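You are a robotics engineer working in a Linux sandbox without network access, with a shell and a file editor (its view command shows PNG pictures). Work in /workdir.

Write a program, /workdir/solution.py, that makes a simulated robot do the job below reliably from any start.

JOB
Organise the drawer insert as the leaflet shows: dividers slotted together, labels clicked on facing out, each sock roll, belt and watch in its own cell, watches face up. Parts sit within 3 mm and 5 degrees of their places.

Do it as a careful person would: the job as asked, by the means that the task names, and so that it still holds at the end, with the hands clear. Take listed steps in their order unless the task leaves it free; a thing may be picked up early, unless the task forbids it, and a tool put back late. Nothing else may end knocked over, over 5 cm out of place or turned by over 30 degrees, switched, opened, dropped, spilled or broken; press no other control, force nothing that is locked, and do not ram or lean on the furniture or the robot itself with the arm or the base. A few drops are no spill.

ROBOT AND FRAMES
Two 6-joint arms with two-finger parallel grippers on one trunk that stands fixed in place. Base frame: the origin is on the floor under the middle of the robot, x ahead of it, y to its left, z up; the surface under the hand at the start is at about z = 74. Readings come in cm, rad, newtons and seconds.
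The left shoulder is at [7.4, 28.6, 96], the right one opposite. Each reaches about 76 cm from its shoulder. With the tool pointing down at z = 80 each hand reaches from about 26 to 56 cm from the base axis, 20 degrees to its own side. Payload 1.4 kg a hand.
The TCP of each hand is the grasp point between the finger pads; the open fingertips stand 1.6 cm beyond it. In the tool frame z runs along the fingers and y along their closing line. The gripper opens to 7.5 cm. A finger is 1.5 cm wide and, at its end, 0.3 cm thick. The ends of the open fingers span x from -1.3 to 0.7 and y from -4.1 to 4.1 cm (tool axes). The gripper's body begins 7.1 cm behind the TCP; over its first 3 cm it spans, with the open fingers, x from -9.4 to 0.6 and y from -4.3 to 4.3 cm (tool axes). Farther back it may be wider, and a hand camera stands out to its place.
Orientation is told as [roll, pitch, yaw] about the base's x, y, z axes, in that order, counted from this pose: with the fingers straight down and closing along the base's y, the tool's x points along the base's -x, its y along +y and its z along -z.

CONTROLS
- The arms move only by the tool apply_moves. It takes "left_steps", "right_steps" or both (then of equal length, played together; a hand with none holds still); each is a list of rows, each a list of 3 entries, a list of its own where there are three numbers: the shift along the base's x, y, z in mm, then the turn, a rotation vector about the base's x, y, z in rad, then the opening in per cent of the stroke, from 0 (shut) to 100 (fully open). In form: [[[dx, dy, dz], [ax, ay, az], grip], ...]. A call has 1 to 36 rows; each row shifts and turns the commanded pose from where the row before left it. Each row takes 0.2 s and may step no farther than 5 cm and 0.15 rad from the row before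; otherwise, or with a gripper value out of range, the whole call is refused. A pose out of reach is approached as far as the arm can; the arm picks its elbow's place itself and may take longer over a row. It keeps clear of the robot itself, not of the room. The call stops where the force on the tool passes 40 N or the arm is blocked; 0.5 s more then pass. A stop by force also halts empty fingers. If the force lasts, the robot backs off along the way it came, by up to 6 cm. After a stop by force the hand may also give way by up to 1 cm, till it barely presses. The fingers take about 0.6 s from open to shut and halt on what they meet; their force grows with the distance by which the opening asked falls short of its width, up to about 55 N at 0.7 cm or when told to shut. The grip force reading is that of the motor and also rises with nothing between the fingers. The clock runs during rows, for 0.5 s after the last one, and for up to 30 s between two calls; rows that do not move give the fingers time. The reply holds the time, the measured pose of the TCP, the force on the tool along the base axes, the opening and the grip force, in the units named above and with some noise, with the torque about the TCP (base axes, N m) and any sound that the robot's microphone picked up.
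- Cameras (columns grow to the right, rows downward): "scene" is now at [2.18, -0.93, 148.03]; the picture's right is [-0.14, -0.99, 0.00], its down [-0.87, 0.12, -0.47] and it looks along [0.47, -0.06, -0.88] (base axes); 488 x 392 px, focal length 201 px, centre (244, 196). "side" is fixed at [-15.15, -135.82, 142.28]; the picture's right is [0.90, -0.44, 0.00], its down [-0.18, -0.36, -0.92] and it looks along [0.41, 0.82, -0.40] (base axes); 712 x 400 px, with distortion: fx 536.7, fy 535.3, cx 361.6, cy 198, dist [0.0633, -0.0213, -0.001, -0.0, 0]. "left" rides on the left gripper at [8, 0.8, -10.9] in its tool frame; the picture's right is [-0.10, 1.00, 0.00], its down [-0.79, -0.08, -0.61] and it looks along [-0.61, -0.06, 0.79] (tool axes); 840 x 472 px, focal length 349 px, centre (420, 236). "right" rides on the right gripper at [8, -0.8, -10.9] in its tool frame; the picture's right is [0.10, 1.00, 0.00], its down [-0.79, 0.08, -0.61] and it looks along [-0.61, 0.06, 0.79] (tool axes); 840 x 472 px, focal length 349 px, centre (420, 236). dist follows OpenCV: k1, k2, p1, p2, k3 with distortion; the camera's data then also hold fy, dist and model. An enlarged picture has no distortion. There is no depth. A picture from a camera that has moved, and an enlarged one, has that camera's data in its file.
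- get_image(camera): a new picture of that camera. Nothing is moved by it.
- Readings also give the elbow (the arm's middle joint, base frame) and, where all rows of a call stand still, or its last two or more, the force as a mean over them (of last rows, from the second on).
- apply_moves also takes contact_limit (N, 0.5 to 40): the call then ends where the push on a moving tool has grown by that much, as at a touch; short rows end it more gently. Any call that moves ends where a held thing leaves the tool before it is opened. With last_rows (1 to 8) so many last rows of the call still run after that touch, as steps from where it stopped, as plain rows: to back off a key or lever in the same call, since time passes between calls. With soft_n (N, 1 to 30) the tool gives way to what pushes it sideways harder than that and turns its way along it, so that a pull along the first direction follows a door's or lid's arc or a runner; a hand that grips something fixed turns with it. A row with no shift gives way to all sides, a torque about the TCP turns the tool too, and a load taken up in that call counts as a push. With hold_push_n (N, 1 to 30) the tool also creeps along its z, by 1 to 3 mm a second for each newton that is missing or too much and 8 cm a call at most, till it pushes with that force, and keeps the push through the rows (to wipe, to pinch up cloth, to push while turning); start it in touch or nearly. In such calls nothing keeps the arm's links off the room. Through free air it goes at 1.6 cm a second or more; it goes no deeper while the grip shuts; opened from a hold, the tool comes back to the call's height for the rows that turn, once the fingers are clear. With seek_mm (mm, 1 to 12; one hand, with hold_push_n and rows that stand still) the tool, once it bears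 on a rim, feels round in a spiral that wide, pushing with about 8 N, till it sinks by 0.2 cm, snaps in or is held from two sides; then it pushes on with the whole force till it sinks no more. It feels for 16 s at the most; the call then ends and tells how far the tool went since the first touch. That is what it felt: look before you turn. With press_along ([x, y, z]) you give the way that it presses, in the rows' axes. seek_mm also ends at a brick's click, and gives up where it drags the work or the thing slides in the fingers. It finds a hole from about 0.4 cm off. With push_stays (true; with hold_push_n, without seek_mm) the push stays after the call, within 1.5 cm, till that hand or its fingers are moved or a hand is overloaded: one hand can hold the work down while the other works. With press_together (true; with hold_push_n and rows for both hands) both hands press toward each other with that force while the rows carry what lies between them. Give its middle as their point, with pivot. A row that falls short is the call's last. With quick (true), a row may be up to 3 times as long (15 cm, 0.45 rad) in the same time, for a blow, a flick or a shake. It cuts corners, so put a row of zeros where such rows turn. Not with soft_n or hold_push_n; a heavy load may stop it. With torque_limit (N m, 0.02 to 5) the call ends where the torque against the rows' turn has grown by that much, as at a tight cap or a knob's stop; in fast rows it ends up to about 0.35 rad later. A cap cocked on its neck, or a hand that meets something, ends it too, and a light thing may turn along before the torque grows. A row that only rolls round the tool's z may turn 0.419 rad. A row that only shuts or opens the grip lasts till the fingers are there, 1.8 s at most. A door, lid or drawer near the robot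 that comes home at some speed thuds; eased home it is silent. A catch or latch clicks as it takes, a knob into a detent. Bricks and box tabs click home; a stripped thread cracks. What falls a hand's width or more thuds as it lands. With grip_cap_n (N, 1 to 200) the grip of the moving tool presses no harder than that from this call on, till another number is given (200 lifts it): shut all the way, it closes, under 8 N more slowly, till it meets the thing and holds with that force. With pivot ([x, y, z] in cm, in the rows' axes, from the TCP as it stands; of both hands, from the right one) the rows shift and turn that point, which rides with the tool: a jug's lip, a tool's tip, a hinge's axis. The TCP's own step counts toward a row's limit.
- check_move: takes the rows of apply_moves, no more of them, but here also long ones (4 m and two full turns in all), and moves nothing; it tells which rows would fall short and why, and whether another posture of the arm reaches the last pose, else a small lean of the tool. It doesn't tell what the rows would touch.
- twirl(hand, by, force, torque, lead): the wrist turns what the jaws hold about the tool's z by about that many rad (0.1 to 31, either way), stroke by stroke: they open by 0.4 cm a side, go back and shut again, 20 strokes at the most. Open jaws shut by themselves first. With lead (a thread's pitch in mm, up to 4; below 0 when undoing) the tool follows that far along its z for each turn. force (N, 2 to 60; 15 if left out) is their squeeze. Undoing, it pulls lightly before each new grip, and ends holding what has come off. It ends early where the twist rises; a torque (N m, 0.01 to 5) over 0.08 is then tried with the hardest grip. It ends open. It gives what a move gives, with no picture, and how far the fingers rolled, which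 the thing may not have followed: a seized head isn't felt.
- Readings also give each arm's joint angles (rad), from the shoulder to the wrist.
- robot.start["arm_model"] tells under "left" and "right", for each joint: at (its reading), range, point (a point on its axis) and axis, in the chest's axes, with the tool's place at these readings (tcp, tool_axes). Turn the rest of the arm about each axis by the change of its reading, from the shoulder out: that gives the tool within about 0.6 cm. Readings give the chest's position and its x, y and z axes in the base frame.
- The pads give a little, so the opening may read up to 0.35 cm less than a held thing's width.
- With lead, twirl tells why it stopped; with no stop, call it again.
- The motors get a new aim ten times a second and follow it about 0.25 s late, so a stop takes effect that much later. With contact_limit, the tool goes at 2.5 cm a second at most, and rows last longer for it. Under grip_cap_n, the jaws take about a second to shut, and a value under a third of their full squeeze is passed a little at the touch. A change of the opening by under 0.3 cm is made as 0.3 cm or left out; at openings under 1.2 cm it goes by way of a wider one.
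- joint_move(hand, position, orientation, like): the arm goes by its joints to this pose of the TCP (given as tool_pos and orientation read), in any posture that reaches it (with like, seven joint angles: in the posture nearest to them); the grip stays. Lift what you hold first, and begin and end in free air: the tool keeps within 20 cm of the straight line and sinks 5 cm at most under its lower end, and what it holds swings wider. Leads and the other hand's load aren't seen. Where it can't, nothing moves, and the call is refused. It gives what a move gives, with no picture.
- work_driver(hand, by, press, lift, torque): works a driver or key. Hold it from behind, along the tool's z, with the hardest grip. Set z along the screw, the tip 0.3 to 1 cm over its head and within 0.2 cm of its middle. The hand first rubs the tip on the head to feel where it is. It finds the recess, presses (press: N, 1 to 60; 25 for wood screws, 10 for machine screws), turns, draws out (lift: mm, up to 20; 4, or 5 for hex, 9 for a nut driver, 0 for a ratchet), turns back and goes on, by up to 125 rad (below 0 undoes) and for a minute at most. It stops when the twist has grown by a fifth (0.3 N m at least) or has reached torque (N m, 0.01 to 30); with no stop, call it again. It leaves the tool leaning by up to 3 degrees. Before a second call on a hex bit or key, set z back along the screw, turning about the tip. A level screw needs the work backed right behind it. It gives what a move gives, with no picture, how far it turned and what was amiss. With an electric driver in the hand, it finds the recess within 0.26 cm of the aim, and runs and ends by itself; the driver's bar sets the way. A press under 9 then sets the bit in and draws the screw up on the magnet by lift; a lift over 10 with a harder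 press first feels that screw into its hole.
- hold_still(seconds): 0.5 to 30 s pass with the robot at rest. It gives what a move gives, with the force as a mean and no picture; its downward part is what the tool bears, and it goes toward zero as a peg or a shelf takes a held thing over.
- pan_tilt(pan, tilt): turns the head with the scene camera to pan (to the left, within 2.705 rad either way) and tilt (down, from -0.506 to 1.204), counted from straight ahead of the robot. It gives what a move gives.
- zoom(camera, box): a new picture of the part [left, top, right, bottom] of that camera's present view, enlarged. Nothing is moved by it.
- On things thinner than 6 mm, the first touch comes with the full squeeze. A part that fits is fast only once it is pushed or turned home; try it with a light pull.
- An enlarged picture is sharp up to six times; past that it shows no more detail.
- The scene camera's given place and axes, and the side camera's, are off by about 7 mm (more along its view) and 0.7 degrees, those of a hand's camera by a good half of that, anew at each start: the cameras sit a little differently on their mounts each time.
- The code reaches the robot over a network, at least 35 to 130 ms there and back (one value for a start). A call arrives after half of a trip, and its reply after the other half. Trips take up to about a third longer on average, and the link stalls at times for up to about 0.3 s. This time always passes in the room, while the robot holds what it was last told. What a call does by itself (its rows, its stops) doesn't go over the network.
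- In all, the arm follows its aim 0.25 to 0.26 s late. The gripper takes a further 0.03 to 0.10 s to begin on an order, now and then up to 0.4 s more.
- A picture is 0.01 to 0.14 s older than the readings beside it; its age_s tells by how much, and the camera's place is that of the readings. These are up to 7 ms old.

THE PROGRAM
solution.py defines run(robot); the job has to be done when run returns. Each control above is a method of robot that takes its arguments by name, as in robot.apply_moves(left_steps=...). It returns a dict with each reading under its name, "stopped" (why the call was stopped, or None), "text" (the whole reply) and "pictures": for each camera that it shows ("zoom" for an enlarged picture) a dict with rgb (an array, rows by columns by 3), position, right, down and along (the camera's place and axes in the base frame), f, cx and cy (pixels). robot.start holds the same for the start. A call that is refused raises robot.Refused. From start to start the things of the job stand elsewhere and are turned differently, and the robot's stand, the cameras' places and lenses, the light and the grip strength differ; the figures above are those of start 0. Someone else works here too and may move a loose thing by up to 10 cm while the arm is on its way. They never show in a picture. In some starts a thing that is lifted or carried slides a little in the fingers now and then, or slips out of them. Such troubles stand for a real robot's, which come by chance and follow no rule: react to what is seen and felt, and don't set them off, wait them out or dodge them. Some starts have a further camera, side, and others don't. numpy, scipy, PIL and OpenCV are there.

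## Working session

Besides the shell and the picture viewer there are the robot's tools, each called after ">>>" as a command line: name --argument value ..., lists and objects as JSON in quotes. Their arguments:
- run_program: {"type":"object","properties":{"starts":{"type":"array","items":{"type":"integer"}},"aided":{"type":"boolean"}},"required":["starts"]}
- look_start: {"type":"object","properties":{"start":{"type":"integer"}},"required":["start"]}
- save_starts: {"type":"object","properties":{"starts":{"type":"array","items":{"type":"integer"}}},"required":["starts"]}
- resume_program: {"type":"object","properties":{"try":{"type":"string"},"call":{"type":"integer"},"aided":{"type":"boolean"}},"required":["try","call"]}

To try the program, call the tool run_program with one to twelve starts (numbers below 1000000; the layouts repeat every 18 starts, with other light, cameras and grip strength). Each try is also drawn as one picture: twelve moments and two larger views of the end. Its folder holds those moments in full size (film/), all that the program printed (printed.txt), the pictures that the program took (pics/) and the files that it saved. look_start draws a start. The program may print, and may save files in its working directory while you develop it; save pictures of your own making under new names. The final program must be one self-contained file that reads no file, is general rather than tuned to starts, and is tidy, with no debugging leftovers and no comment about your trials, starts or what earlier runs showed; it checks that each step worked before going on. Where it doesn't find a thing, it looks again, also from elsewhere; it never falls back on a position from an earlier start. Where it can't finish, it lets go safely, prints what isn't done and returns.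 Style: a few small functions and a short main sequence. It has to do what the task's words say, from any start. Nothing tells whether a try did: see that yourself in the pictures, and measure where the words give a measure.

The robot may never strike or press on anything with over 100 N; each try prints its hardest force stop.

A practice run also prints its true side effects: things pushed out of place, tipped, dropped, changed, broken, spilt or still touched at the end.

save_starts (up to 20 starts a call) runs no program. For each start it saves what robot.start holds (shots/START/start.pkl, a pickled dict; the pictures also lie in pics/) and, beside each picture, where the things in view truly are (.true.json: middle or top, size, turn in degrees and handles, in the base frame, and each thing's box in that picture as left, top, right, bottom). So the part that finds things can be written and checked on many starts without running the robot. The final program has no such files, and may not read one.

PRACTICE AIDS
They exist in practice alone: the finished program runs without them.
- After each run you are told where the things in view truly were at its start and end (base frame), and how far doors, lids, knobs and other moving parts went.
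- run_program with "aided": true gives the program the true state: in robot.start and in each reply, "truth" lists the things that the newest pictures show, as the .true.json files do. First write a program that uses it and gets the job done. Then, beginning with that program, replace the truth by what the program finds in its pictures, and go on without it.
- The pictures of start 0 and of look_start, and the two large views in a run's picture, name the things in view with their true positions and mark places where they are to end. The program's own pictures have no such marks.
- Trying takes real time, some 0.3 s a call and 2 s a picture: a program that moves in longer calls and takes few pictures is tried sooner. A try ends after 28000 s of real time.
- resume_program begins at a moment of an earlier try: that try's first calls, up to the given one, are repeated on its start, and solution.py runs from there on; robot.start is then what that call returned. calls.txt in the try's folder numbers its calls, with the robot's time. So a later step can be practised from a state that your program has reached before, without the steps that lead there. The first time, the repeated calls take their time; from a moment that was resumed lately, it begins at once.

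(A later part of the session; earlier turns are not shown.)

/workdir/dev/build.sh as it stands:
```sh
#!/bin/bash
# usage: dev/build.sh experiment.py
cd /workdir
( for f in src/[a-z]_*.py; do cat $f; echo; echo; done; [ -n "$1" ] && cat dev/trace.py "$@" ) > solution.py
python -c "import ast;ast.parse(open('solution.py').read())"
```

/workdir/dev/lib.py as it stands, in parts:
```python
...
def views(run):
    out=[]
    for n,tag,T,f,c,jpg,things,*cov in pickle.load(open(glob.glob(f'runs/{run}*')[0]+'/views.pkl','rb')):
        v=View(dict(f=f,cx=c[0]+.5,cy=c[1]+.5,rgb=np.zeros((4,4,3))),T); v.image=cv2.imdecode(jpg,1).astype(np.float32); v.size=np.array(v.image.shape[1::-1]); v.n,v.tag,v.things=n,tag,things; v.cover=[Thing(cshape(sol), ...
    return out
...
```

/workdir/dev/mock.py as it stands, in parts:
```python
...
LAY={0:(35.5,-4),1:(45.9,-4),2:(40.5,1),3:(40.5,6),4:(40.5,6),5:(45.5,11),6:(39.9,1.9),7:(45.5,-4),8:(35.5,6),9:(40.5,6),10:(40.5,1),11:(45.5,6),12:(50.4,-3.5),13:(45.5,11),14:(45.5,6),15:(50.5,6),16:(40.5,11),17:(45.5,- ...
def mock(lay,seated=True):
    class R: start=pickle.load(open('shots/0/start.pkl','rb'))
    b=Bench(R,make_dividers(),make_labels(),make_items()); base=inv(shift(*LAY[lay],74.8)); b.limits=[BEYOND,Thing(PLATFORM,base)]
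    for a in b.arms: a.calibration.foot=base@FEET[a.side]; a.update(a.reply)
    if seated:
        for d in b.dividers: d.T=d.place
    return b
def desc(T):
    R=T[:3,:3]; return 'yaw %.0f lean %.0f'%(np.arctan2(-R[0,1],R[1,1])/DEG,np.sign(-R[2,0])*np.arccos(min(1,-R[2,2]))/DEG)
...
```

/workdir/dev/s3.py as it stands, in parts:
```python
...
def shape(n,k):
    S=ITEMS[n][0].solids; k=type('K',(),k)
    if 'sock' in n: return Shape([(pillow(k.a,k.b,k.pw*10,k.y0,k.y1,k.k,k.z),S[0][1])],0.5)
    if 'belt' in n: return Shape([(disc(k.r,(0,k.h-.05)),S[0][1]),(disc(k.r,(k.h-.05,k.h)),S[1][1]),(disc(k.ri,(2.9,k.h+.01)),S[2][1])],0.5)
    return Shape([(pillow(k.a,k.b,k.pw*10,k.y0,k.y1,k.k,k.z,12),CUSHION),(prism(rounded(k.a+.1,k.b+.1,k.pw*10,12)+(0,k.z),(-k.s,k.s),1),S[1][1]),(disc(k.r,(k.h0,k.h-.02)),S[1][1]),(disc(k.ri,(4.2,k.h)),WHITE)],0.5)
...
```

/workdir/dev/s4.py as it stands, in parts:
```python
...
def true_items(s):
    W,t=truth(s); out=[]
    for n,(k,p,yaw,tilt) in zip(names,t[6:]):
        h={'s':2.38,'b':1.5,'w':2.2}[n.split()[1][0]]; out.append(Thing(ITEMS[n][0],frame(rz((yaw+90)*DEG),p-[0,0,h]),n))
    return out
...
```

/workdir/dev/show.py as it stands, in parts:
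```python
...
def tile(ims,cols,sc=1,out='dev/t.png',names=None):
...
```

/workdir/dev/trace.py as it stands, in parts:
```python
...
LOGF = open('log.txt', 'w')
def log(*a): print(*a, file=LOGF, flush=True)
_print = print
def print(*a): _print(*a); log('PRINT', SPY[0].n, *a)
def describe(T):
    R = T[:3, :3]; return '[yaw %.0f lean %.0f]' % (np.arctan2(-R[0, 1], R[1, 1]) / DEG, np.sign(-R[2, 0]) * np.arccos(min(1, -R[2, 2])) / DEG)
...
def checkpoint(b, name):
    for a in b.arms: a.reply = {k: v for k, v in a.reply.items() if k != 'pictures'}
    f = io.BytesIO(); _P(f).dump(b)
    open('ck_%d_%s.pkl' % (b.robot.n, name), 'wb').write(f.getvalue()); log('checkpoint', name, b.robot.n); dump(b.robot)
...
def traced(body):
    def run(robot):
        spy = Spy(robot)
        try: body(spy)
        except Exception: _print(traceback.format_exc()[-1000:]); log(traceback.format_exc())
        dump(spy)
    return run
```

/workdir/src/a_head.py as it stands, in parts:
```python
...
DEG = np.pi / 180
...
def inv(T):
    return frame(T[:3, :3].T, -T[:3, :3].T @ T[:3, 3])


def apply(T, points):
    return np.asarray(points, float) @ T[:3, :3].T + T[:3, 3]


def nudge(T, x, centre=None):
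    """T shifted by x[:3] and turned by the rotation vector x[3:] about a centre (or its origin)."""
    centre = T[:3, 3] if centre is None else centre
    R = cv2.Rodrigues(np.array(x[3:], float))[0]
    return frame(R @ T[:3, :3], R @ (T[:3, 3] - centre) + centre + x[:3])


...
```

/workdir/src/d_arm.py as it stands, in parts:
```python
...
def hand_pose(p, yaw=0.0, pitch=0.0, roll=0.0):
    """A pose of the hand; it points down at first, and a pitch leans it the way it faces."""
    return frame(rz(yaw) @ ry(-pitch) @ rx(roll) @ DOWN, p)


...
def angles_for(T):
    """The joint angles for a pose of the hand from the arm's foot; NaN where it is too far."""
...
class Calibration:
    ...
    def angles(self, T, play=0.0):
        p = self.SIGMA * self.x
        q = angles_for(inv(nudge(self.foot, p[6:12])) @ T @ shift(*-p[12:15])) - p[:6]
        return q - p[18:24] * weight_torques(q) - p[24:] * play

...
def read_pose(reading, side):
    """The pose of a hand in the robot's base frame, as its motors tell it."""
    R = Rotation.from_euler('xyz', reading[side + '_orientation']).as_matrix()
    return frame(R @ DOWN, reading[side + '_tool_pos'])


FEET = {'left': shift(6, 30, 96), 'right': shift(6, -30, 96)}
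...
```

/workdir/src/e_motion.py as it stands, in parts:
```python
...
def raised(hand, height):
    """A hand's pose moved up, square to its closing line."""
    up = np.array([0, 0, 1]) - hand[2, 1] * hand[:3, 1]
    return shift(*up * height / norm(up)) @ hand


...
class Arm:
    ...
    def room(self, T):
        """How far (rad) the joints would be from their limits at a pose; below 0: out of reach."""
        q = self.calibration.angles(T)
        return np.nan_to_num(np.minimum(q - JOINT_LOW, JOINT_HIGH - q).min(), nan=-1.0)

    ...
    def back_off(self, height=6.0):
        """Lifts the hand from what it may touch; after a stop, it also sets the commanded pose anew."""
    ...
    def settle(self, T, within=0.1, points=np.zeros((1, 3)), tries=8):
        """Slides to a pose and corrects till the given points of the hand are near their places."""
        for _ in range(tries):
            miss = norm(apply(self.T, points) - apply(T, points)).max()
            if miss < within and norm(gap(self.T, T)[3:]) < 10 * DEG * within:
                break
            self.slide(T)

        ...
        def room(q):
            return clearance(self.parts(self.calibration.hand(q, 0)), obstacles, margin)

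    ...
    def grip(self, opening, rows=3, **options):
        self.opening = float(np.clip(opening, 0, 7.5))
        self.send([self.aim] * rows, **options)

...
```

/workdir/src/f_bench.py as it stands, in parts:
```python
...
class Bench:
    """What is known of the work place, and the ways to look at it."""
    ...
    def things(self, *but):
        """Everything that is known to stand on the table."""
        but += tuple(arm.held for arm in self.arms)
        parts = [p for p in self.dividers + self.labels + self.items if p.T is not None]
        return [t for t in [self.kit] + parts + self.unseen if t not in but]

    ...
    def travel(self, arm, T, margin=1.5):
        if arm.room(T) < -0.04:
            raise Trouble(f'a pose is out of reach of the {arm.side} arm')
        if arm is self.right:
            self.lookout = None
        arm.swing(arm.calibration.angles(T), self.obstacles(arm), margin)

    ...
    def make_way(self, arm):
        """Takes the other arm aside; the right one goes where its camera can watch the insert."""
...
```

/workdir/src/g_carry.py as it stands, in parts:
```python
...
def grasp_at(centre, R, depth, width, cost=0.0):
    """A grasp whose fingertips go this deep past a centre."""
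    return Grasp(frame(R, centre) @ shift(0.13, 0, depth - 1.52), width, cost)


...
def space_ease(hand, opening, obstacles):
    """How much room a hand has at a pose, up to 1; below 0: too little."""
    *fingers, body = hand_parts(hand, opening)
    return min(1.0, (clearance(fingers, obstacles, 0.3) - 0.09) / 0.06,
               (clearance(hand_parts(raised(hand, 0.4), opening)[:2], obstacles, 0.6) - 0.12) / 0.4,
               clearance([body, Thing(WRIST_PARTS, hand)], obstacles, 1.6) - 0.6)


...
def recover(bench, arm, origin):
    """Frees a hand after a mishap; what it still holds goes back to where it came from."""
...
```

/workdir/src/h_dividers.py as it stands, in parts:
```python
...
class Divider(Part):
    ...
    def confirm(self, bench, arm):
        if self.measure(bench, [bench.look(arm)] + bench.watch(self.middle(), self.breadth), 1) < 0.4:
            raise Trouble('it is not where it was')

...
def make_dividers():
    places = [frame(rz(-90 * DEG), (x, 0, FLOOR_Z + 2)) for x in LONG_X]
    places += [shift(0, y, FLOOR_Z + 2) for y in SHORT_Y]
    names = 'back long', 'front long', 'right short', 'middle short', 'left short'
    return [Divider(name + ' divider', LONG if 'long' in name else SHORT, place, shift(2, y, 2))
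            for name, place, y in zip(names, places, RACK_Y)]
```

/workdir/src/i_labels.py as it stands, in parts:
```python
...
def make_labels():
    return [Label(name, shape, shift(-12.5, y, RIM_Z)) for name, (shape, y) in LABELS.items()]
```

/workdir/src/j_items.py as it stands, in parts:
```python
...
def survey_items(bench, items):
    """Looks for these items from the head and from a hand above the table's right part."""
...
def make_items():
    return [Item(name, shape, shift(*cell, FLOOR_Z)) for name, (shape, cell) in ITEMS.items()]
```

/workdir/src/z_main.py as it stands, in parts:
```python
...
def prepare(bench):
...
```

```bash
cd /workdir; cat > dev/m11.py <<'E'
__name__='x'; exec(open('/workdir/dev/s4.py').read()); exec(open('/workdir/dev/mock.py').read())
for lay in range(18):
    print(lay,LAY[lay],[(t.T[:2,3].round(1).tolist(),round(np.arctan2(t.T[1,0],t.T[0,0])/DEG)) for t in true_items(lay) if t.T[0,3]+LAY[lay][0]>59])
for lay in (12,15):
    b=mock(lay,True); b.unseen=[]
    for it,t in zip(b.items,true_items(lay)): it.T=it.place
    it=b.items[9]; it.T=true_items(lay)[9].T; a=b.right
    print(lay,it.T[:3,3])
    for yaw in range(-180,180,90):
      for lean in (-41,35,41,45,50):
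        for h in (2.3,3.0):
            H=it.T@grasp_at((0,0,h),hand_pose(0,yaw*DEG,lean*DEG)[:3,:3],.7,5).T
            if a.room(H)>-.3: print(desc(H),h,'room %.2f %.2f'%(a.room(H),a.room(raised(H,6))),'space %.1f'%space_ease(H,6.4,b.things(it)+b.limits), a.calibration.angles(H))
E
python dev/m11.py; cat dev/scn.py | head -30; ls shots/15/pics
```

```text
0 (35.5, -4) []
1 (45.9, -4) [([15.1, -30.8], 0), ([15.5, -44.5], -125), ([16.6, -21.1], 146)]
2 (40.5, 1) []
3 (40.5, 6) []
4 (40.5, 6) []
5 (45.5, 11) [([13.9, -33.9], 162), ([17.6, -20.2], -150)]
6 (39.9, 1.9) []
7 (45.5, -4) [([15.1, -30.8], 0), ([16.6, -42.1], -40), ([15.1, -22.0], 0)]
8 (35.5, 6) []
9 (40.5, 6) []
10 (40.5, 1) []
11 (45.5, 6) [([14.0, -37.2], -16), ([16.4, -48.4], -162), ([14.3, -24.8], 104)]
12 (50.4, -3.5) [([15.4, -30.7], 0), ([12.4, -48.9], 103), ([15.3, -21.9], 0)]
13 (45.5, 11) [([15.1, -30.8], 0), ([17.3, -43.3], 14), ([15.1, -22.0], 0)]
14 (45.5, 6) [([14.6, -25.6], 36), ([15.1, -39.6], 0)]
15 (50.5, 6) [([14.4, -33.8], -178), ([15.6, -42.9], 51), ([17.9, -16.2], -151)]
16 (40.5, 11) []
17 (45.5, -4) [([16.7, -26.0], 52), ([16.3, -49.8], 35), ([17.3, -18.1], 92)]
12 [ 15.27 -21.88   0.  ]
yaw -0 lean 35 2.3 room 0.62 0.53 space -0.3 [ 0.09  1.09  1.07  0.38 -0.05 -0.07]
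yaw -0 lean 35 3.0 room 0.61 0.51 space 0.2 [ 0.09  1.07  1.06  0.4  -0.05 -0.07]
yaw -0 lean 41 2.3 room 0.82 0.76 space -0.3 [ 0.09  1.01  1.27  0.15 -0.06 -0.07]
yaw -0 lean 41 3.0 room 0.82 0.75 space -0.1 [ 0.09  0.99  1.27  0.16 -0.06 -0.07]
yaw -0 lean 45 2.3 room 0.93 0.89 space -0.3 [ 0.09  0.97  1.39 -0.   -0.06 -0.06]
yaw -0 lean 45 3.0 room 0.93 0.88 space -0.3 [ 0.09  0.96  1.38  0.02 -0.06 -0.06]
yaw -0 lean 50 2.3 room 0.95 1.03 space -0.3 [ 0.09  0.95  1.51 -0.18 -0.07 -0.06]
yaw -0 lean 50 3.0 room 0.97 1.02 space -0.3 [ 0.09  0.93  1.51 -0.16 -0.07 -0.06]
15 [ 17.9 -16.2   0. ]
yaw 29 lean 41 2.3 room 0.17 -0.02 space -11.4 [0.28 1.33 0.62 0.49 0.15 0.17]
yaw 29 lean 41 3.0 room 0.16 -0.08 space -6.2 [0.28 1.32 0.61 0.51 0.15 0.17]
yaw 29 lean 45 2.3 room 0.40 0.32 space -16.1 [0.27 1.24 0.85 0.28 0.16 0.17]
yaw 29 lean 45 3.0 room 0.40 0.31 space -9.1 [0.27 1.22 0.85 0.3  0.16 0.17]
yaw 29 lean 50 2.3 room 0.60 0.55 space -16.1 [0.27 1.17 1.05 0.07 0.18 0.15]
yaw 29 lean 50 3.0 room 0.59 0.54 space -14.4 [0.27 1.15 1.04 0.08 0.18 0.15]
def kit_things(): return [Thing(KIT)]+[Thing(LONG if y<26 else SHORT,shift(2,y,2)) for y in RACK_Y]
def survey(s):
    d=glob.glob(f'runs/00[45]_start{s}')[0]; return [load_pic(f'{d}/pics/{n}') for n in ('005_scene','006_zoom','007_zoom','008_zoom','009_zoom','010_zoom')]
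def truth(s):
    seen={}
    for f in glob.glob(f'shots/{s}/pics/*.true.json'):
        for t in json.load(open(f))['things']: seen[(t['name'],tuple(t['centre']))]=t
    ins=[t for t in seen.values() if t['name']=='drawer insert'][0]; W=frame(rz((ins['yaw']+90)*DEG),ins['centre'][:2]+[74.8])
    return W,[(t['name'],apply(inv(W),t['centre']),t['yaw']-ins['yaw']-90,t['tilt']) for t in seen.values()]
000_left.json
000_left.png
000_left.true.json
000_right.json
000_right.png
000_right.true.json
000_scene.json
000_scene.png
000_scene.true.json
000_side.json
000_side.png
000_side.true.json
```

```bash
cd /workdir; python - <<'E'
import json
t=json.load(open('shots/15/pics/000_scene.true.json'))
for x in t['things'][-3:]+t['things'][6:7]: print(x)
print([k for k in t])
E
cat > dev/x7.py <<'E'
def body(robot):
    dividers, labels, items = make_dividers(), make_labels(), make_items()
    bench = Bench(robot, dividers, labels, items)
    prepare(bench)
    survey_items(bench, items)
    checkpoint(bench, 'surveyed')
    arm = bench.right
    for name in ('gold watch', 'blue watch', 'red sock', 'brown belt'):
        it = [i for i in items if i.name == name][0]
        top = it.shape.high[:, 2].max()
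        for turn in ((0, 90, 45) if 'watch' in name else (0, 90) if 'sock' in name else (0,)):
            c = [(min(arm.room(it.T @ grasp_at((0, 0, 2), hand_pose(0, (turn + f) * DEG, l * DEG)[:3, :3], 0, 5).T), 0.2) - 0.002 * l, f, l) for f in (0, 180) for l in (0, 10, 20, 30)]
            _, f, l = max(c)
            def pose(h): return it.T @ grasp_at((0, 0, h), hand_pose(0, (turn + f) * DEG, l * DEG)[:3, :3], 0, 5).T
            try:
                bench.make_way(arm); arm.grip(7, 1)
                bench.travel(arm, raised(pose(2), 6)); it.confirm(bench, arm)
                out = []
                for h in np.arange(top - 0.15, 3.0 if turn == 45 else 1.0, -0.25):
                    if space_ease(pose(h), 6.6, bench.things(it)) < 0: break
                    arm.settle(pose(h), 0.1)
                    arm.grip(0, 1, grip_cap_n=8)
                    out.append('%.2f:%.2f' % (apply(inv(it.T) @ arm.T, (-0.13, 0, 1.52))[2], arm.width))
                    arm.grip(6.6, 1)
                print(name, turn, 'lean', l, *out)
                arm.back_off()
            except Trouble as t:
                print(name, turn, t); recover(bench, arm, None)
run = traced(body)
E
dev/build.sh dev/x7.py
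```

```text
{'name': 'coiled belt', 'centre': [39.7, -17.6, 76.3], 'size': [5.7, 5.7, 3.0], 'yaw': -1.0, 'tilt': 0, 'foot_top_z': [74.8, 77.8], 'box': [278, 175, 291, 190]}
{'name': 'coiled belt', 'centre': [48.2, -24.8, 76.3], 'size': [5.7, 5.7, 3.0], 'yaw': 130.0, 'tilt': 0, 'foot_top_z': [74.8, 77.8], 'box': [292, 159, 306, 172]}
{'name': 'padded watch', 'centre': [68.4, -10.2, 77.0], 'size': [5.2, 4.4, 4.4], 'yaw': 119.0, 'tilt': 0, 'foot_top_z': [74.8, 79.2], 'box': [259, 124, 271, 136]}
{'name': 'sock roll', 'centre': [56.9, -16.0, 77.2], 'size': [5.6, 4.9, 4.7], 'yaw': -96.0, 'tilt': 0, 'foot_top_z': [74.8, 79.5], 'box': [272, 142, 285, 155]}
['time_s', 'things']
```

>>> run_program --starts '[18]'

```text
start 18: the program crashed; ended at 20 s after 8 calls; force stops 0; side effects: none; picture: runs/018_start18/film.png
truly, at the start (base frame, cm): drawer insert middle [35.5, -4.0, 78.0], turned -90.0 degrees; long divider middle [37.5, 16.5, 76.8], turned 0.0 degrees; long divider middle [37.5, 20.3, 76.8], turned 0.0 degrees; short divider middle [37.5, 24.1, 76.8], turned 0.0 degrees; short divider middle [37.5, 27.9, 76.8], turned 0.0 degrees; short divider middle [37.5, 31.7, 76.8], turned 0.0 degrees; sock roll middle [41.9, -26.0, 77.2], turned -96.0 degrees; sock roll middle [24.5, -34.8, 77.2], turned -90.0 degrees; sock roll middle [41.9, -43.6, 77.2], turned -84.0 degrees; sock roll middle [33.2, -26.0, 77.2], turned -96.0 degrees; sock roll middle [50.6, -30.6, 77.2], turned 127.0 degrees; sock roll middle [33.8, -45.8, 77.2], turned -98.0 degrees; coiled belt middle [50.6, -43.6, 76.3], turned -90.0 degrees; coiled belt middle [24.5, -26.0, 76.3], turned 20.0 degrees; coiled belt middle [33.2, -34.8, 76.3], turned 130.0 degrees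; padded watch middle [53.0, -53.6, 76.2], turned 159.0 degrees
truly, at the end (base frame, cm): drawer insert middle [35.5, -4.0, 78.0], turned -90.0 degrees; long divider middle [37.5, 16.5, 76.8], turned 0.0 degrees; long divider middle [37.5, 20.3, 76.8], turned 0.0 degrees; short divider middle [37.5, 24.1, 76.8], turned 0.0 degrees; short divider middle [37.5, 27.9, 76.8], turned 0.0 degrees; short divider middle [37.5, 31.7, 76.8], turned 0.0 degrees; sock roll middle [41.9, -26.0, 77.2], turned -96.0 degrees; sock roll middle [24.5, -34.8, 77.2], turned -90.0 degrees; sock roll middle [41.9, -43.6, 77.2], turned -84.0 degrees; sock roll middle [33.2, -26.0, 77.2], turned -96.0 degrees; sock roll middle [50.6, -30.6, 77.2], turned 127.0 degrees; sock roll middle [33.8, -45.8, 77.2], turned -98.0 degrees; coiled belt middle [50.6, -43.6, 76.3], turned -90.0 degrees; coiled belt middle [24.5, -26.0, 76.3], turned 20.0 degrees; coiled belt middle [33.2, -34.8, 76.3], turned 130.0 degrees; padded watch middle [53.0, -53.6, 76.2], turned 159.0 degrees
Traceback (most recent call last):
  File "solution.py", line 1682, in run
    try: body(spy)
         ~~~~^^^^^
  File "solution.py", line 1689, in body
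    prepare(bench)
    ~~~~~~~^^^^^^^
  File "solution.py", line 1592, in prepare
    bench.find_kit()
    ~~~~~~~~~~~~~~^^
  File "solution.py", line 1021, in find_kit
    log('kit', share)
    ~~~^^^^^^^^^^^^^^
  File "solution.py", line 1630, in log
    def log(*a): print(*a, file=LOGF, flush=True)
                 ~~~~~^^^^^^^^^^^^^^^^^^^^^^^^^^^
TypeError: print() got an unexpected keyword argument 'file'

Traceback (most recent call last):
  File "solution.py", line 1682, in run
    try: body(spy)
         ~~~~^^^^^
  File "solution.py", line 1689, in body
    prepare(bench)
    ~~~~~~~^^^^^^^
  File "solution.py", line 1592, in prepare
    bench.find_kit()
    ~~~~~~~~~~~~~~^^
  File "solution.py", line 1021, in find_kit
    log('kit', share)
    ~~~^^^^^^^^^^^^^^
  File "solution.py", line 1630, in log
    def log(*a): print(*a, file=LOGF, flush=True)
                 ~~~~~^^^^^^^^^^^^^^^^^^^^^^^^^^^
TypeError: print() got an unexpected keyword argument 'file'

During handling of the above exception, another exception occurred:

Traceback (most recent call last):
  File "solution.py", line 1683, in run
    except Exception: _print(traceback.format_exc()[-1000:]); log(traceback.format_exc())
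                                                              ~~~^^^^^^^^^^^^^^^^^^^^^^^^
  File "solution.py", line 1630, in log
    def log(*a): print(*a, file=LOGF, flush=True)
                 ~~~~~^^^^^^^^^^^^^^^^^^^^^^^^^^^
TypeError: print() got an unexpected keyword argument 'file'
```

```bash
cd /workdir; python - <<'E'
p='dev/trace.py'; s=open(p).read()
s=s.replace("def log(*a): print(*a, file=LOGF, flush=True)\n_print = print\n","_print = print\ndef log(*a): _print(*a, file=LOGF, flush=True)\n")
open(p,'w').write(s)
E
dev/build.sh dev/x7.py
```

```text
(no output)
```

>>> run_program --starts '[18]'

```text
start 18: the program ran to its end; ended at 794 s after 469 calls; force stops 0; side effects: none; picture: runs/019_start18/film.png
truly, at the start (base frame, cm): drawer insert middle [35.5, -4.0, 78.0], turned -90.0 degrees; long divider middle [37.5, 16.5, 76.8], turned 0.0 degrees; long divider middle [37.5, 20.3, 76.8], turned 0.0 degrees; short divider middle [37.5, 24.1, 76.8], turned 0.0 degrees; short divider middle [37.5, 27.9, 76.8], turned 0.0 degrees; short divider middle [37.5, 31.7, 76.8], turned 0.0 degrees; sock roll middle [41.9, -26.0, 77.2], turned -96.0 degrees; sock roll middle [24.5, -34.8, 77.2], turned -90.0 degrees; sock roll middle [41.9, -43.6, 77.2], turned -84.0 degrees; sock roll middle [33.2, -26.0, 77.2], turned -96.0 degrees; sock roll middle [50.6, -30.6, 77.2], turned 127.0 degrees; sock roll middle [33.8, -45.8, 77.2], turned -98.0 degrees; coiled belt middle [50.6, -43.6, 76.3], turned -90.0 degrees; coiled belt middle [24.5, -26.0, 76.3], turned 20.0 degrees; coiled belt middle [33.2, -34.8, 76.3], turned 130.0 degrees; padded watch middle [53.0, -53.6, 76.2], turned 159.0 degrees
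truly, at the end (base frame, cm): drawer insert middle [35.5, -4.0, 78.0], turned -90.0 degrees; long divider middle [37.5, 16.5, 76.8], turned 0.0 degrees; long divider middle [37.5, 20.3, 76.8], turned 0.0 degrees; short divider middle [37.5, 24.1, 76.8], turned 0.0 degrees; short divider middle [37.5, 27.9, 76.8], turned 0.0 degrees; short divider middle [37.5, 31.7, 76.8], turned 0.0 degrees; sock roll middle [41.9, -26.0, 77.2], turned -96.0 degrees; sock roll middle [24.5, -34.8, 77.2], turned -90.0 degrees; sock roll middle [41.9, -43.6, 77.2], turned -84.0 degrees; sock roll middle [33.2, -26.0, 77.2], turned -96.0 degrees; sock roll middle [50.6, -30.6, 77.2], turned 127.0 degrees; sock roll middle [33.8, -45.6, 77.2], turned -97.0 degrees; coiled belt middle [50.6, -43.6, 76.3], turned -90.0 degrees; coiled belt middle [24.5, -26.0, 76.3], turned 20.0 degrees; coiled belt middle [33.2, -34.8, 76.3], turned 130.0 degrees; padded watch middle [53.0, -53.6, 76.2], turned 153.0 degrees
gold watch 0 a pose is out of reach of the right arm
gold watch 90 lean 10 4.76:3.48 4.18:3.52 3.82:4.09 4.48:3.48 3.33:4.42 2.91:4.40 2.82:4.42 2.40:4.40 2.18:4.38 2.35:4.40 1.56:4.40 1.51:4.40 1.25:4.38 0.67:4.38
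gold watch 45 a pose is out of reach of the right arm
blue watch 0 lean 0 4.41:0.00 4.01:3.52 3.86:3.54 3.69:3.54 3.06:4.93 3.64:3.52 2.71:5.17 2.45:5.19 2.14:5.17 2.01:5.17 1.83:5.17 1.59:5.19 1.19:5.17 1.10:5.17
blue watch 90 lean 0 4.09:3.54 4.06:3.54 3.65:3.54 3.62:3.54 3.44:3.67 2.99:4.29 2.72:4.38 2.53:4.38 2.33:4.40 2.01:4.40 1.77:4.40 1.56:4.40 1.29:4.42 1.06:4.42
blue watch 45 the right arm stopped: stopped in row 1 (right hand): the held thing left the tool; the commanded pose is now the measured one
red sock 0 lean 0 4.43:5.46 4.35:5.50 3.94:5.54 3.87:5.54 3.54:5.54 3.50:5.54 2.91:5.54 2.86:5.54 2.56:5.54 2.41:5.52 2.07:5.52 1.80:5.50 1.62:5.50 1.29:5.48 1.03:5.48
red sock 90 lean 0 4.53:3.19 4.43:3.30 3.99:4.22 3.91:4.33 3.65:4.51 3.27:4.66 3.08:4.77 2.80:4.80 2.61:4.82 2.35:4.84 2.00:4.84 1.82:4.84 1.71:4.84 1.15:4.80 1.06:4.80
brown belt 0 lean 0 2.78:5.59 2.59:5.59 2.31:5.61 2.15:5.61 1.84:5.61 1.47:5.63 1.29:5.63 1.15:5.63
```

```bash
cd /workdir; grep -v "^look" runs/019_start18/log.txt | cut -c1-220 | head -70
```

```text
kit 0.7369500508804514
mount right 0.9504159862112762 [  8.06  -0.87 -11.04] 8
mount left 0.956874129673457 [  8.06   0.64 -11.18] 8
ITEM TABLE ['white sock', 'grey sock', 'black sock', 'pink sock', 'teal sock', 'red sock', 'black belt', 'brown belt', 'cream belt', 'gold watch', 'blue watch', 'red watch'] 
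 [[-4.  -4.3  2.9 -0.7 -4.  -0.2 -5.3 -5.2 -5.3 -0.7 -3.6 -0.6 -3.  -2.7]
 [-4.  -4.2  1.5 -0.8 -4.   2.1 -4.8 -5.1 -5.1 -0.7 -2.3 -1.1 -0.1 -0.8]
 [-3.9 -4.1 -3.9 -4.2 -4.2 -4.1 -0.4 -5.1  1.1 -3.9 -4.9 -4.1 -4.5 -4.2]
 [ 3.7 -4.3 -4.3 -4.8 -3.1 -4.8 -5.6 -5.2 -5.3 -4.7 -5.4 -4.2 -4.5 -4.2]
 [-4.   4.  -4.3 -4.6 -4.  -4.7 -5.4 -5.2 -5.3 -4.6 -5.3 -4.1 -4.5 -4.2]
 [-3.6 -4.3 -4.3 -4.8  3.8 -4.8 -5.6 -5.  -5.4 -4.1 -5.4 -4.2 -4.5 -4.2]
 [-4.  -4.  -4.1 -3.8 -4.  -4.   1.1 -4.9 -1.9 -3.7 -4.4 -4.3 -4.7 -4.2]
 [-4.  -3.9 -4.3 -3.8 -3.8 -4.7 -4.8  2.1 -5.2 -3.3 -3.1 -3.9 -4.1 -3.8]
 [-4.  -4.   0.5  2.7 -4.  -1.9 -4.8 -4.9 -5.1 -0.3 -2.2 -1.5 -3.  -2.9]
 [-3.9 -4.   0.2 -0.3 -4.  -0.7 -4.3 -4.  -5.1  1.5  0.2 -0.9 -2.3 -2.7]
 [-3.9 -4.   0.   0.3 -3.9 -0.7 -4.2 -4.9 -5.1  1.5 -0.6  0.1 -2.4 -2.7]
 [-3.9 -4.   0.2 -0.2 -3.1 -0.7 -4.3 -4.  -5.1  2.6 -0.6 -0.9 -2.5 -2.7]] 
 [[ -2.  16.   7.  -2.  -2. -11.  16. -11.   7.   7.  18. -14. -17. -17.]
 [-22. -26. -22. -31. -42. -31. -40. -22. -40. -31. -50. -42. -51. -46.]]
  found white sock 2.9 (array([  6.55, -22.1 ,   0.  ]), 170)
  found grey sock 2.1 (array([-10.75, -30.75,   0.  ]), 0)
  found black sock 1.1 (array([  6.55, -39.7 ,   0.  ]), 10)
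  found pink sock 3.7 (array([ -2.2, -22. ,   0. ]), 170)
  found teal sock 4.0 (array([ 15.2 , -26.65,   0.  ]), 40)
  found red sock 3.8 (array([ -1.6, -42. ,   0. ]), 170)
  found black belt 1.1 (array([ 15.3, -39.8,   0. ]), 0)
  found brown belt 2.1 (array([-11.05, -21.9 ,   0.  ]), 0)
  found cream belt 2.7 (array([ -2.2 , -30.95,   0.  ]), 0)
  found gold watch 0.2 (array([ 17.9, -49.7,  -0.8]), 70)
  found blue watch 0.1 (array([-14.4, -43.4,   0. ]), 130)
  found red watch 2.6 (array([  6.45, -30.85,   0.  ]), 0)
checkpoint surveyed 64
PRINT 65 gold watch 0 a pose is out of reach of the right arm
  refine gold watch 1.6 0.56 [ 0.8  -0.73 -9.95] [ 0.96 -0.76  0.07  0.03 -0.91 -7.6 ] at [ 18.86 -50.46  -0.73]
PRINT 156 gold watch 90 lean 10 4.76:3.48 4.18:3.52 3.82:4.09 4.48:3.48 3.33:4.42 2.91:4.40 2.82:4.42 2.40:4.40 2.18:4.38 2.35:4.40 1.56:4.40 1.51:4.40 1.25:4.38 0.67:4.38
PRINT 158 gold watch 45 a pose is out of reach of the right arm
  refine blue watch 2.4 0.87 [0.   0.07 9.95] [-0.17  0.19  0.25  0.82  1.02  4.56] at [-14.57 -43.21   0.25]
PRINT 229 blue watch 0 lean 0 4.41:0.00 4.01:3.52 3.86:3.54 3.69:3.54 3.06:4.93 3.64:3.52 2.71:5.17 2.45:5.19 2.14:5.17 2.01:5.17 1.83:5.17 1.59:5.19 1.19:5.17 1.10:5.17
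  refine blue watch 0.9 0.72 [ 0.27  0.07 -4.56] [ 0.29 -0.25 -0.11 -2.78 -3.15 -1.  ] at [-14.28 -43.46   0.14]
PRINT 280 blue watch 90 lean 0 4.09:3.54 4.06:3.54 3.65:3.54 3.62:3.54 3.44:3.67 2.99:4.29 2.72:4.38 2.53:4.38 2.33:4.40 2.01:4.40 1.77:4.40 1.56:4.40 1.29:4.42 1.06:4.42
  refine blue watch 2.4 0.73 [ 0.07  0.2  -3.55] [-0.03  0.2   0.    1.49  2.19  0.84] at [-14.31 -43.26   0.14]
# 301 apply_moves ['stopped in row 1 (right hand): the held thing left the tool; the commanded pose is now the measured one']
PRINT 301 blue watch 45 the right arm stopped: stopped in row 1 (right hand): the held thing left the tool; the commanded pose is now the measured one
  refine red sock 3.5 0.65 [-0.07  0.13  0.  ] [-0.03  0.14  0.09  0.43 -0.41  1.66] at [ -1.63 -41.86   0.09]
PRINT 372 red sock 0 lean 0 4.43:5.46 4.35:5.50 3.94:5.54 3.87:5.54 3.54:5.54 3.50:5.54 2.91:5.54 2.86:5.54 2.56:5.54 2.41:5.52 2.07:5.52 1.80:5.50 1.62:5.50 1.29:5.48 1.03:5.48
  refine red sock 3.0 0.73 [-0.07  0.13 -1.66] [-0.07  0.09 -0.04  0.65  0.06 -0.06] at [ -1.7  -41.77   0.05]
PRINT 430 red sock 90 lean 0 4.53:3.19 4.43:3.30 3.99:4.22 3.91:4.33 3.65:4.51 3.27:4.66 3.08:4.77 2.80:4.80 2.61:4.82 2.35:4.84 2.00:4.84 1.82:4.84 1.71:4.84 1.15:4.80 1.06:4.80
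  refine brown belt 0.7 0.46 [-0.13 -0.13  0.  ] [-0.09 -0.08  0.03  0.53  0.07  4.13] at [-11.14 -21.98   0.03]
PRINT 468 brown belt 0 lean 0 2.78:5.59 2.59:5.59 2.31:5.61 2.15:5.61 1.84:5.61 1.47:5.63 1.29:5.63 1.15:5.63
```

```bash
cd /workdir; cat > dev/c1.py <<'E'
import pickle,sys,numpy as np
np.set_printoptions(precision=2,suppress=True,linewidth=170)
C=pickle.load(open(f'/workdir/runs/{sys.argv[1]}/calls.pkl','rb')); a,b=int(sys.argv[2]),int(sys.argv[3])
for n,name,kw,r in C:
    if a<=n<=b:
        s='right' if 'right_steps' in kw or kw.get('hand')=='right' else 'left' if 'left_steps' in kw or kw.get('hand')=='left' else None
        if not s: print(n,name,kw.get('camera','')); continue
        rows=kw.get(s+'_steps',[[[0,0,0],[0,0,0],0]])
        print(n,'%.1f'%r['time'],s[0],len(rows),'d',np.sum([x[0] for x in rows],0).round(1),(np.sum([x[1] for x in rows],0)*57.3).round(1),'g%.1f'%(rows[-1][2]*.075),'->',np.array(r[s+'_tool_pos']),'F',np.array(r[s+'_wrist_force']).round(),'w',r[s+'_width'],r[s+'_grasp_force'],r.get('stopped') or '',r.get('heard') or '')
E
head -c 600 runs/019_start18/calls.txt; echo; grep -n checkpoint runs/019_start18/log.txt
```

```text
1 7.8 s apply_moves
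2 10.3 s apply_moves
3 17.3 s apply_moves
4 18.8 s pan_tilt
5 18.9 s get_image
6 19.4 s zoom
7 19.5 s zoom
8 19.6 s zoom
9 27.7 s apply_moves
10 29.7 s apply_moves
11 29.8 s get_image
12 33.2 s apply_moves
13 33.3 s get_image
14 39.6 s apply_moves
15 39.7 s get_image
16 48.4 s apply_moves
17 49.8 s apply_moves
18 49.9 s get_image
19 57.9 s apply_moves
20 59.5 s apply_moves
21 59.6 s get_image
22 64.5 s apply_moves
23 64.6 s get_image
24 71.8 s apply_moves
25 71.9 s get_image
26 79.6 s apply_moves
27 79.7 s get_image
28 87.7 s apply_moves
29 89.5 s apply_moves
30 97.4 s appl
53:checkpoint surveyed 64
```

```bash
cd /workdir; python dev/c1.py 019_start18 66 108; python dev/c1.py 019_start18 298 302
```

```text
66 207.3 r 3 d [0. 0. 0.] [0. 0. 0.] g7.5 -> [ 41.12 -35.22  90.22] F [ 4. -1. -0.] w 7.5 0.0  
67 209.1 r 6 d [-1.4  0.5 31.7] [0. 0. 0.] g7.5 -> [ 40.95 -35.2   93.01] F [-4.  2. -2.] w 7.5 0.1  
68 210.0 r 1 d [0. 0. 0.] [0. 0. 0.] g7.0 -> [ 40.94 -35.21  93.09] F [-0.  0. -2.] w 7.0 0.1  
69 215.4 r 24 d [ 121.6 -192.1 -103.3] [-27.2 -18.9  51.5] g7.0 -> [ 53.35 -54.37  83.94] F [-6.  5. -0.] w 7.0 0.0  
70 get_image right
71 218.0 r 8 d [  6.1  -6.7 -39. ] [ 0.6 -1.1 -8.5] g7.0 -> [ 54.14 -55.15  80.37] F [2. 0. 1.] w 7.0 0.0  
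72 219.0 r 2 d [ 3.7 -2.3 13. ] [-0.8 -1.3 -0. ] g7.0 -> [ 53.96 -55.09  79.88] F [ 3. -1. -1.] w 7.0 0.1  
73 220.0 r 2 d [-1.6  0.2  2.6] [-0.   0.4  0.7] g7.0 -> [ 53.93 -55.11  79.97] F [ 5. -3. -0.] w 7.0 0.0  
74 221.0 r 2 d [0.2 0.5 0.4] [ 0.2 -0.1 -0.7] g7.0 -> [ 53.9  -55.1   79.96] F [ 1.  0. -1.] w 7.0 0.1  
75 222.1 r 2 d [ 0.1 -0.   0.2] [-0. -0. -0.] g7.0 -> [ 53.89 -55.08  79.97] F [ 0.  1. -2.] w 7.0 0.0  
76 223.1 r 2 d [ 0.2 -0.1  0.5] [-0. -0.  0.] g7.0 -> [ 53.89 -55.08  79.97] F [-1.  1. -2.] w 7.0 0.0  
77 224.1 r 2 d [ 0.  -0.   0.4] [-0. -0.  0.] g7.0 -> [ 53.88 -55.1   80.07] F [-1.  0. -2.] w 7.0 0.1  
78 227.3 r 1 d [0. 0. 0.] [0. 0. 0.] g0.0 -> [ 53.88 -55.25  80.55] F [ 5. -3. -0.] w 3.48 10.1  
79 228.4 r 1 d [0. 0. 0.] [0. 0. 0.] g6.6 -> [ 54.01 -55.34  80.83] F [-3.  2. -1.] w 6.58 0.0  
80 229.6 r 3 d [  1.5   7.6 -17.5] [1.4 0.4 1.5] g6.6 -> [ 54.25 -55.02  80.19] F [2. 0. 1.] w 6.58 0.0  
81 230.6 r 2 d [-1.  -1.1 -0.8] [-1.1  0.6 -0.1] g6.6 -> [ 54.06 -54.9   79.49] F [-3.  0.  0.] w 6.58 0.0  
82 231.6 r 2 d [0.6 3.6 3.4] [ 1.2 -0.3  0.3] g6.6 -> [ 54.15 -54.79  80.05] F [-10.   4.  -1.] w 6.58 0.1  
83 232.6 r 2 d [ 2.9 -4.5  8.4] [-1.5 -1.  -1. ] g6.6 -> [ 54.26 -54.96  80.04] F [ 5. -2. -1.] w 6.58 0.0  
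84 233.7 r 2 d [ 0.7  3.  -1. ] [ 1.  -0.3  1. ] g6.6 -> [ 54.28 -54.83  79.98] F [-2.  0. -0.] w 6.58 0.0  
85 234.7 r 2 d [-2.7 -3.2 -1. ] [ 0.1  0.2 -0.4] g6.6 -> [ 54.1  -54.91  79.76] F [ 5. -3.  0.] w 6.58 0.1  
86 235.7 r 2 d [-0.6 -0.7  3.4] [ 0.2 -0.  -0.8] g6.6 -> [ 54.11 -55.01  80.42] F [ 5. -3. -0.] w 6.58 0.1  
87 236.9 r 3 d [-2.  -4.  -3.7] [-1.   0.5 -0.4] g6.6 -> [ 53.82 -55.04  79.6 ] F [-1.  0. -0.] w 6.58 0.0  
88 240.3 r 1 d [0. 0. 0.] [0. 0. 0.] g0.0 -> [ 53.96 -55.23  79.99] F [-4.  3. -1.] w 3.52 6.5  
89 241.4 r 1 d [0. 0. 0.] [0. 0. 0.] g6.6 -> [ 53.95 -55.25  80.  ] F [ 4. -1.  0.] w 6.62 0.0  
90 242.4 r 2 d [ -1.3   4.1 -13.1] [1.4 0.5 0.3] g6.6 -> [ 53.91 -55.07  79.42] F [ 2. -1.  1.] w 6.62 0.1  
91 243.4 r 2 d [-2.1 -2.9  2.6] [-1.   0.7  0.3] g6.6 -> [ 53.92 -55.14  79.83] F [-7.  3.  1.] w 6.62 0.2  
92 244.5 r 2 d [ 3.9 -2.  10.3] [-0.7 -1.4  0. ] g6.6 -> [ 53.98 -55.19  79.89] F [-3.  1. -0.] w 6.62 0.1  
93 245.5 r 2 d [ 1.9  3.5 -0.6] [-0.  -0.   0.4] g6.6 -> [ 53.98 -54.95  79.46] F [ 7. -4. -1.] w 6.62 0.0  
94 246.6 r 2 d [-2.7  3.4 -9.2] [0.6 1.3 0.2] g6.6 -> [ 53.9  -54.86  79.59] F [ 4. -2.  0.] w 6.62 0.0  
95 247.6 r 2 d [ 2.6 -0.1 -0.3] [-0.1 -0.6 -0.5] g6.6 -> [ 54.12 -54.91  79.71] F [-6.  3.  1.] w 6.62 0.0  
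96 248.6 r 2 d [-1.6  0.8 -0.2] [ 0.2  0.4 -0. ] g6.6 -> [ 53.99 -54.81  79.58] F [-7.  3.  0.] w 6.62 0.1  
97 249.6 r 2 d [ 0.8  2.3 -2.6] [ 0.7 -0.3  0.9] g6.6 -> [ 54.11 -54.78  79.56] F [-2.  0.  0.] w 6.62 0.0  
98 252.2 r 1 d [0. 0. 0.] [0. 0. 0.] g0.0 -> [ 54.07 -54.7   79.56] F [-4.  2.  2.] w 4.09 9.2  
99 253.3 r 1 d [0. 0. 0.] [0. 0. 0.] g6.6 -> [ 53.89 -54.6   79.09] F [ 2. -2. -0.] w 6.6 0.0  
100 254.3 r 2 d [-1.1 -2.4 -1.1] [-0.8  0.4 -0.8] g6.6 -> [ 53.84 -54.7   79.2 ] F [-0. -0.  1.] w 6.6 0.1  
101 255.3 r 2 d [ 2.2 -1.1  0.4] [-0.3 -0.5 -0.1] g6.6 -> [ 54.32 -54.92  79.42] F [ 6. -3.  1.] w 6.6 0.1  
102 256.3 r 2 d [ 1.6 -1.5 10.2] [ 0.4 -1.4 -0.1] g6.6 -> [ 53.85 -54.8   78.81] F [-2.  1. -0.] w 6.6 0.1  
103 257.4 r 2 d [-0.6 -1.4  2.8] [-0.1  0.   0.5] g6.6 -> [ 53.92 -54.92  79.01] F [-0.  0. -2.] w 6.6 0.1  
104 258.4 r 2 d [-0.3 -0.8  0.6] [-0.  -0.  -0.1] g6.6 -> [ 54.05 -54.99  79.2 ] F [-1.  0. -2.] w 6.6 0.0  
105 259.4 r 2 d [-0.5 -0.7  0.6] [ 0.   0.  -0.1] g6.6 -> [ 54.06 -55.13  79.56] F [-1.  1. -1.] w 6.6 0.3  
106 260.4 r 2 d [-0.   0.5 -3.1] [ 0.2 -0.  -0.5] g6.6 -> [ 54.06 -55.08  79.34] F [ 7. -2. -0.] w 6.6 0.0  
107 263.4 r 1 d [0. 0. 0.] [0. 0. 0.] g0.0 -> [ 54.34 -55.14  80.3 ] F [ 7. -4.  2.] w 3.48 12.2  
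108 264.5 r 1 d [0. 0. 0.] [0. 0. 0.] g6.6 -> [ 54.32 -55.15  80.28] F [-2.  1.  0.] w 6.58 0.1  
298 555.1 r 1 d [0. 0. 0.] [0. 0. 0.] g6.6 -> [ 20.32 -48.74  80.35] F [ 2. -0.  1.] w 6.56 0.0  
299 556.1 r 2 d [ 1.5  1.2 -3. ] [ 0.4 -0.5  0. ] g6.6 -> [ 20.44 -48.74  80.12] F [-0.  0.  2.] w 6.56 0.0  
300 557.1 r 2 d [ 2.9 -2.9  4.8] [-0.9 -1.   0.5] g6.6 -> [ 20.51 -48.85  80.14] F [ 4. -2. -3.] w 6.56 0.1  
301 559.4 r 1 d [0. 0. 0.] [0. 0. 0.] g0.0 -> [ 20.52 -48.85  80.39] F [ 2. -1.  2.] w 3.87 0.1 stopped in row 1 (right hand): the held thing left the tool; the commanded pose is now the measured one 
302 560.8 r 3 d [0. 0. 0.] [0. 0. 0.] g4.8 -> [ 20.5  -48.79  80.38] F [ 1. -0. -0.] w 4.77 0.1  
```

```bash
cd /workdir; cat > dev/v1.py <<'E'
exec(open('/workdir/dev/lib.py').read())
V=[v for v in views(sys.argv[1]) if v.tag==sys.argv[2]]
sel=[int(a) for a in sys.argv[3:]] or range(len(V))
print(len(V),[(k,V[k].n) for k in sel])
tile([cv2.resize((255*(V[k].image/255)**.8).astype(np.uint8),(600,int(600*V[k].size[1]/V[k].size[0]))) for k in sel],3)
E
cat dev/show.py; python dev/v1.py 019 items
```

```text
import sys,pickle,cv2,numpy as np
def pics(run,tag=None,cam=None):
    L=pickle.load(open(f'runs/{run}/log.pkl','rb'))
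    return [e for e in L if e[0] in('pic','zoom') and (tag is None or e[2]==tag) and (cam is None or e[1]==cam)]
def tile(ims,cols,sc=1,out='dev/t.png',names=None):
    ims=[cv2.resize(np.ascontiguousarray(i),None,fx=sc,fy=sc,interpolation=cv2.INTER_CUBIC if sc>1 else cv2.INTER_AREA) for i in ims]
    H=max(i.shape[0] for i in ims);W=max(i.shape[1] for i in ims); rows=(len(ims)+cols-1)//cols
    o=np.zeros((rows*H,cols*W,3),np.uint8)
    for k,i in enumerate(ims):
        o[k//cols*H:k//cols*H+i.shape[0],k%cols*W:k%cols*W+i.shape[1]]=i
        cv2.putText(o,str(k) if names is None else str(names[k]),(k%cols*W+3,k//cols*H+14),0,0.5,(255,255,0),1)
    cv2.imwrite(out,o[:,:,::-1])
8 [(0, 64), (1, 64), (2, 64), (3, 64), (4, 64), (5, 64), (6, 64), (7, 64)]
```

```bash
cd /workdir; cat > dev/c2.py <<'E'
exec(open('/workdir/dev/lib.py').read())
C=pickle.load(open(f'/workdir/runs/{sys.argv[1]}/calls.pkl','rb')); a,b=int(sys.argv[2]),int(sys.argv[3]); s=sys.argv[4]
st=pickle.load(open('shots/0/start.pkl','rb')); T=None
for n,name,kw,r in C:
    if s+'_tool_pos' not in r: continue
    if T is None: T=inv(FEET[s])@read_pose(r,s); first=True
    for row in kw.get(s+'_steps',[]):
        if not first: T=nudge(T,np.r_[np.array(row[0])/10,row[1]])
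    first=False
    if a<=n<=b:
        q=angles_for(inv(FEET[s])@read_pose(r,s)); aim=angles_for(T)
        if n==a: q0,a0=q,aim
        print(n,'%.1f'%r['time'],len(kw.get(s+'_steps',[])),'aim',(aim-a0)/DEG,'q',(q-q0)/DEG,'z %.2f'%r[s+'_tool_pos'][2], np.array(r[s+'_joint angles'])[[1,3,4]])
print(q0)
E
python dev/c2.py 019_start18 77 108 right
```

```text
77 224.1 2 aim [0. 0. 0. 0. 0. 0.] q [0. 0. 0. 0. 0. 0.] z 80.07 [1.23 0.59 1.05]
78 227.3 1 aim [0. 0. 0. 0. 0. 0.] q [-0.07 -0.19 -0.7   0.66 -0.31 -0.32] z 80.55 [1.23 0.58 1.07]
79 228.4 1 aim [0. 0. 0. 0. 0. 0.] q [-0.13  0.07 -1.82  1.24 -0.19 -0.32] z 80.83 [1.23 0.56 1.07]
80 229.6 3 aim [ 0.45  1.43  1.03 -1.45  1.3   0.75] q [ 0.14  0.17 -0.57 -0.22  0.36 -0.03] z 80.19 [1.23 0.59 1.05]
81 230.6 2 aim [ 0.7   1.43  1.23 -1.56  0.02  0.77] q [ 0.33  0.19  0.96 -1.27 -0.16  0.02] z 79.49 [1.24 0.61 1.03]
82 231.6 2 aim [ 0.7   1.42  0.42 -0.46  1.23  0.77] q [ 0.37  0.31 -0.56  0.14  0.21  0.14] z 80.05 [1.24 0.58 1.06]
83 232.6 2 aim [ 0.7   0.17  1.13 -1.47  0.08  0.04] q [ 0.38  0.18 -0.24 -0.51 -0.25 -0.15] z 80.04 [1.23 0.59 1.04]
84 233.7 2 aim [ 0.7   0.17  1.31 -1.46  1.3   0.71] q [ 0.41  0.39 -0.54 -0.25  0.16  0.1 ] z 79.98 [1.24 0.59 1.05]
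85 234.7 2 aim [ 0.27  0.18  1.51 -1.45  1.3   0.71] q [ 0.25  0.1   0.52 -0.85  0.16  0.15] z 79.76 [1.23 0.6  1.04]
86 235.7 2 aim [ 0.13  0.17  0.74 -0.61  1.3   0.08] q [ 0.11  0.44 -1.66  1.    0.27 -0.1 ] z 80.42 [1.24 0.57 1.07]
87 236.9 3 aim [-0.    0.21  1.54 -1.47  0.19  0.08] q [ 0.03  0.47  0.1  -0.23 -0.05 -0.14] z 79.60 [1.24 0.6  1.04]
88 240.3 1 aim [-0.    0.21  1.54 -1.47  0.19  0.08] q [ 0.    0.05  0.11 -0.45 -0.29 -0.06] z 79.99 [1.23 0.6  1.04]
89 241.4 1 aim [-0.    0.21  1.54 -1.47  0.19  0.08] q [-0.06  0.07  0.05 -0.41 -0.19 -0.11] z 80.00 [1.23 0.6  1.04]
90 242.4 2 aim [-0.    1.4   2.05 -2.08  1.26  0.08] q [-0.05 -0.07  1.62 -1.65  0.26 -0.12] z 79.42 [1.23 0.62 1.03]
91 243.4 2 aim [-0.    1.47  1.33 -1.26  0.21  0.7 ] q [-0.05  0.7  -0.86  0.28  0.07 -0.17] z 79.83 [1.24 0.58 1.06]
92 244.5 2 aim [-0.    0.04  1.95 -1.99  0.21  0.73] q [-0.07  0.24 -0.06 -0.41  0.1  -0.1 ] z 79.89 [1.23 0.6  1.04]
93 245.5 2 aim [ 0.42  0.02  2.14 -2.19  0.21  0.73] q [ 0.15 -0.06  1.52 -1.57  0.12  0.02] z 79.46 [1.23 0.62 1.03]
94 246.6 2 aim [ 0.61  1.32  1.53 -1.47  0.21  0.73] q [ 0.2   0.09  0.89 -0.76  0.16  0.19] z 79.59 [1.23 0.62 1.04]
95 247.6 2 aim [ 0.67  1.39  1.49 -2.04  0.2   0.16] q [ 0.29 -0.08  1.01 -1.27  0.04  0.1 ] z 79.71 [1.23 0.6  1.04]
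96 248.6 2 aim [ 0.67  1.44  1.41 -1.56  0.2   0.11] q [ 0.33  0.31  0.48 -0.62 -0.06 -0.21] z 79.58 [1.24 0.6  1.04]
97 249.6 2 aim [ 0.67  1.45  1.97 -2.06  1.19  0.77] q [ 0.34  0.43  0.31 -0.73  0.27  0.17] z 79.56 [1.24 0.6  1.04]
98 252.2 1 aim [ 0.67  1.45  1.97 -2.06  1.19  0.77] q [ 0.35  0.29  0.57 -0.73  0.47  0.27] z 79.56 [1.24 0.61 1.04]
99 253.3 1 aim [ 0.67  1.45  1.97 -2.06  1.19  0.77] q [ 0.36 -0.08  2.36 -1.86  0.46  0.27] z 79.09 [1.23 0.63 1.02]
100 254.3 2 aim [ 0.67  1.57  2.01 -2.22  0.13  0.17] q [ 0.31  0.16  1.61 -1.25  0.16  0.03] z 79.20 [1.23 0.63 1.03]
101 255.3 2 aim [ 0.67  1.61  1.87 -2.68  0.08  0.09] q [ 0.41  0.95 -0.38 -0.97 -0.14 -0.12] z 79.42 [1.24 0.6  1.03]
102 256.3 2 aim [ 0.29  0.14  2.54 -2.89  1.12  0.09] q [ 0.27  0.32  2.2  -2.11 -0.05 -0.15] z 78.81 [1.24 0.64 1.02]
103 257.4 2 aim [ 0.16  0.11  1.96 -2.3   1.17  0.7 ] q [ 0.19  0.5   1.41 -1.68  0.02  0.09] z 79.01 [1.23 0.63 1.02]
104 258.4 2 aim [ 0.07  0.08  1.9  -2.25  1.17  0.7 ] q [ 0.18  0.17  1.65 -2.06  0.03  0.1 ] z 79.20 [1.23 0.62 1.02]
105 259.4 2 aim [-0.01  0.08  1.75 -2.08  1.17  0.7 ] q [ 0.06  0.38  0.42 -1.09  0.04  0.11] z 79.56 [1.24 0.61 1.03]
106 260.4 2 aim [-0.01  0.13  2.34 -2.66  1.17  0.16] q [ 0.1   0.03  1.64 -2.06 -0.03 -0.16] z 79.34 [1.23 0.62 1.02]
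107 263.4 1 aim [-0.01  0.13  2.34 -2.66  1.17  0.16] q [ 0.09 -0.49  0.55 -1.24  0.24 -0.31] z 80.30 [1.22 0.61 1.03]
108 264.5 1 aim [-0.01  0.13  2.34 -2.66  1.17  0.16] q [ 0.03 -0.56  0.74 -1.36  0.37 -0.26] z 80.28 [1.22 0.61 1.03]
[-0.47  1.23  0.6   1.05 -0.03  0.03]
```

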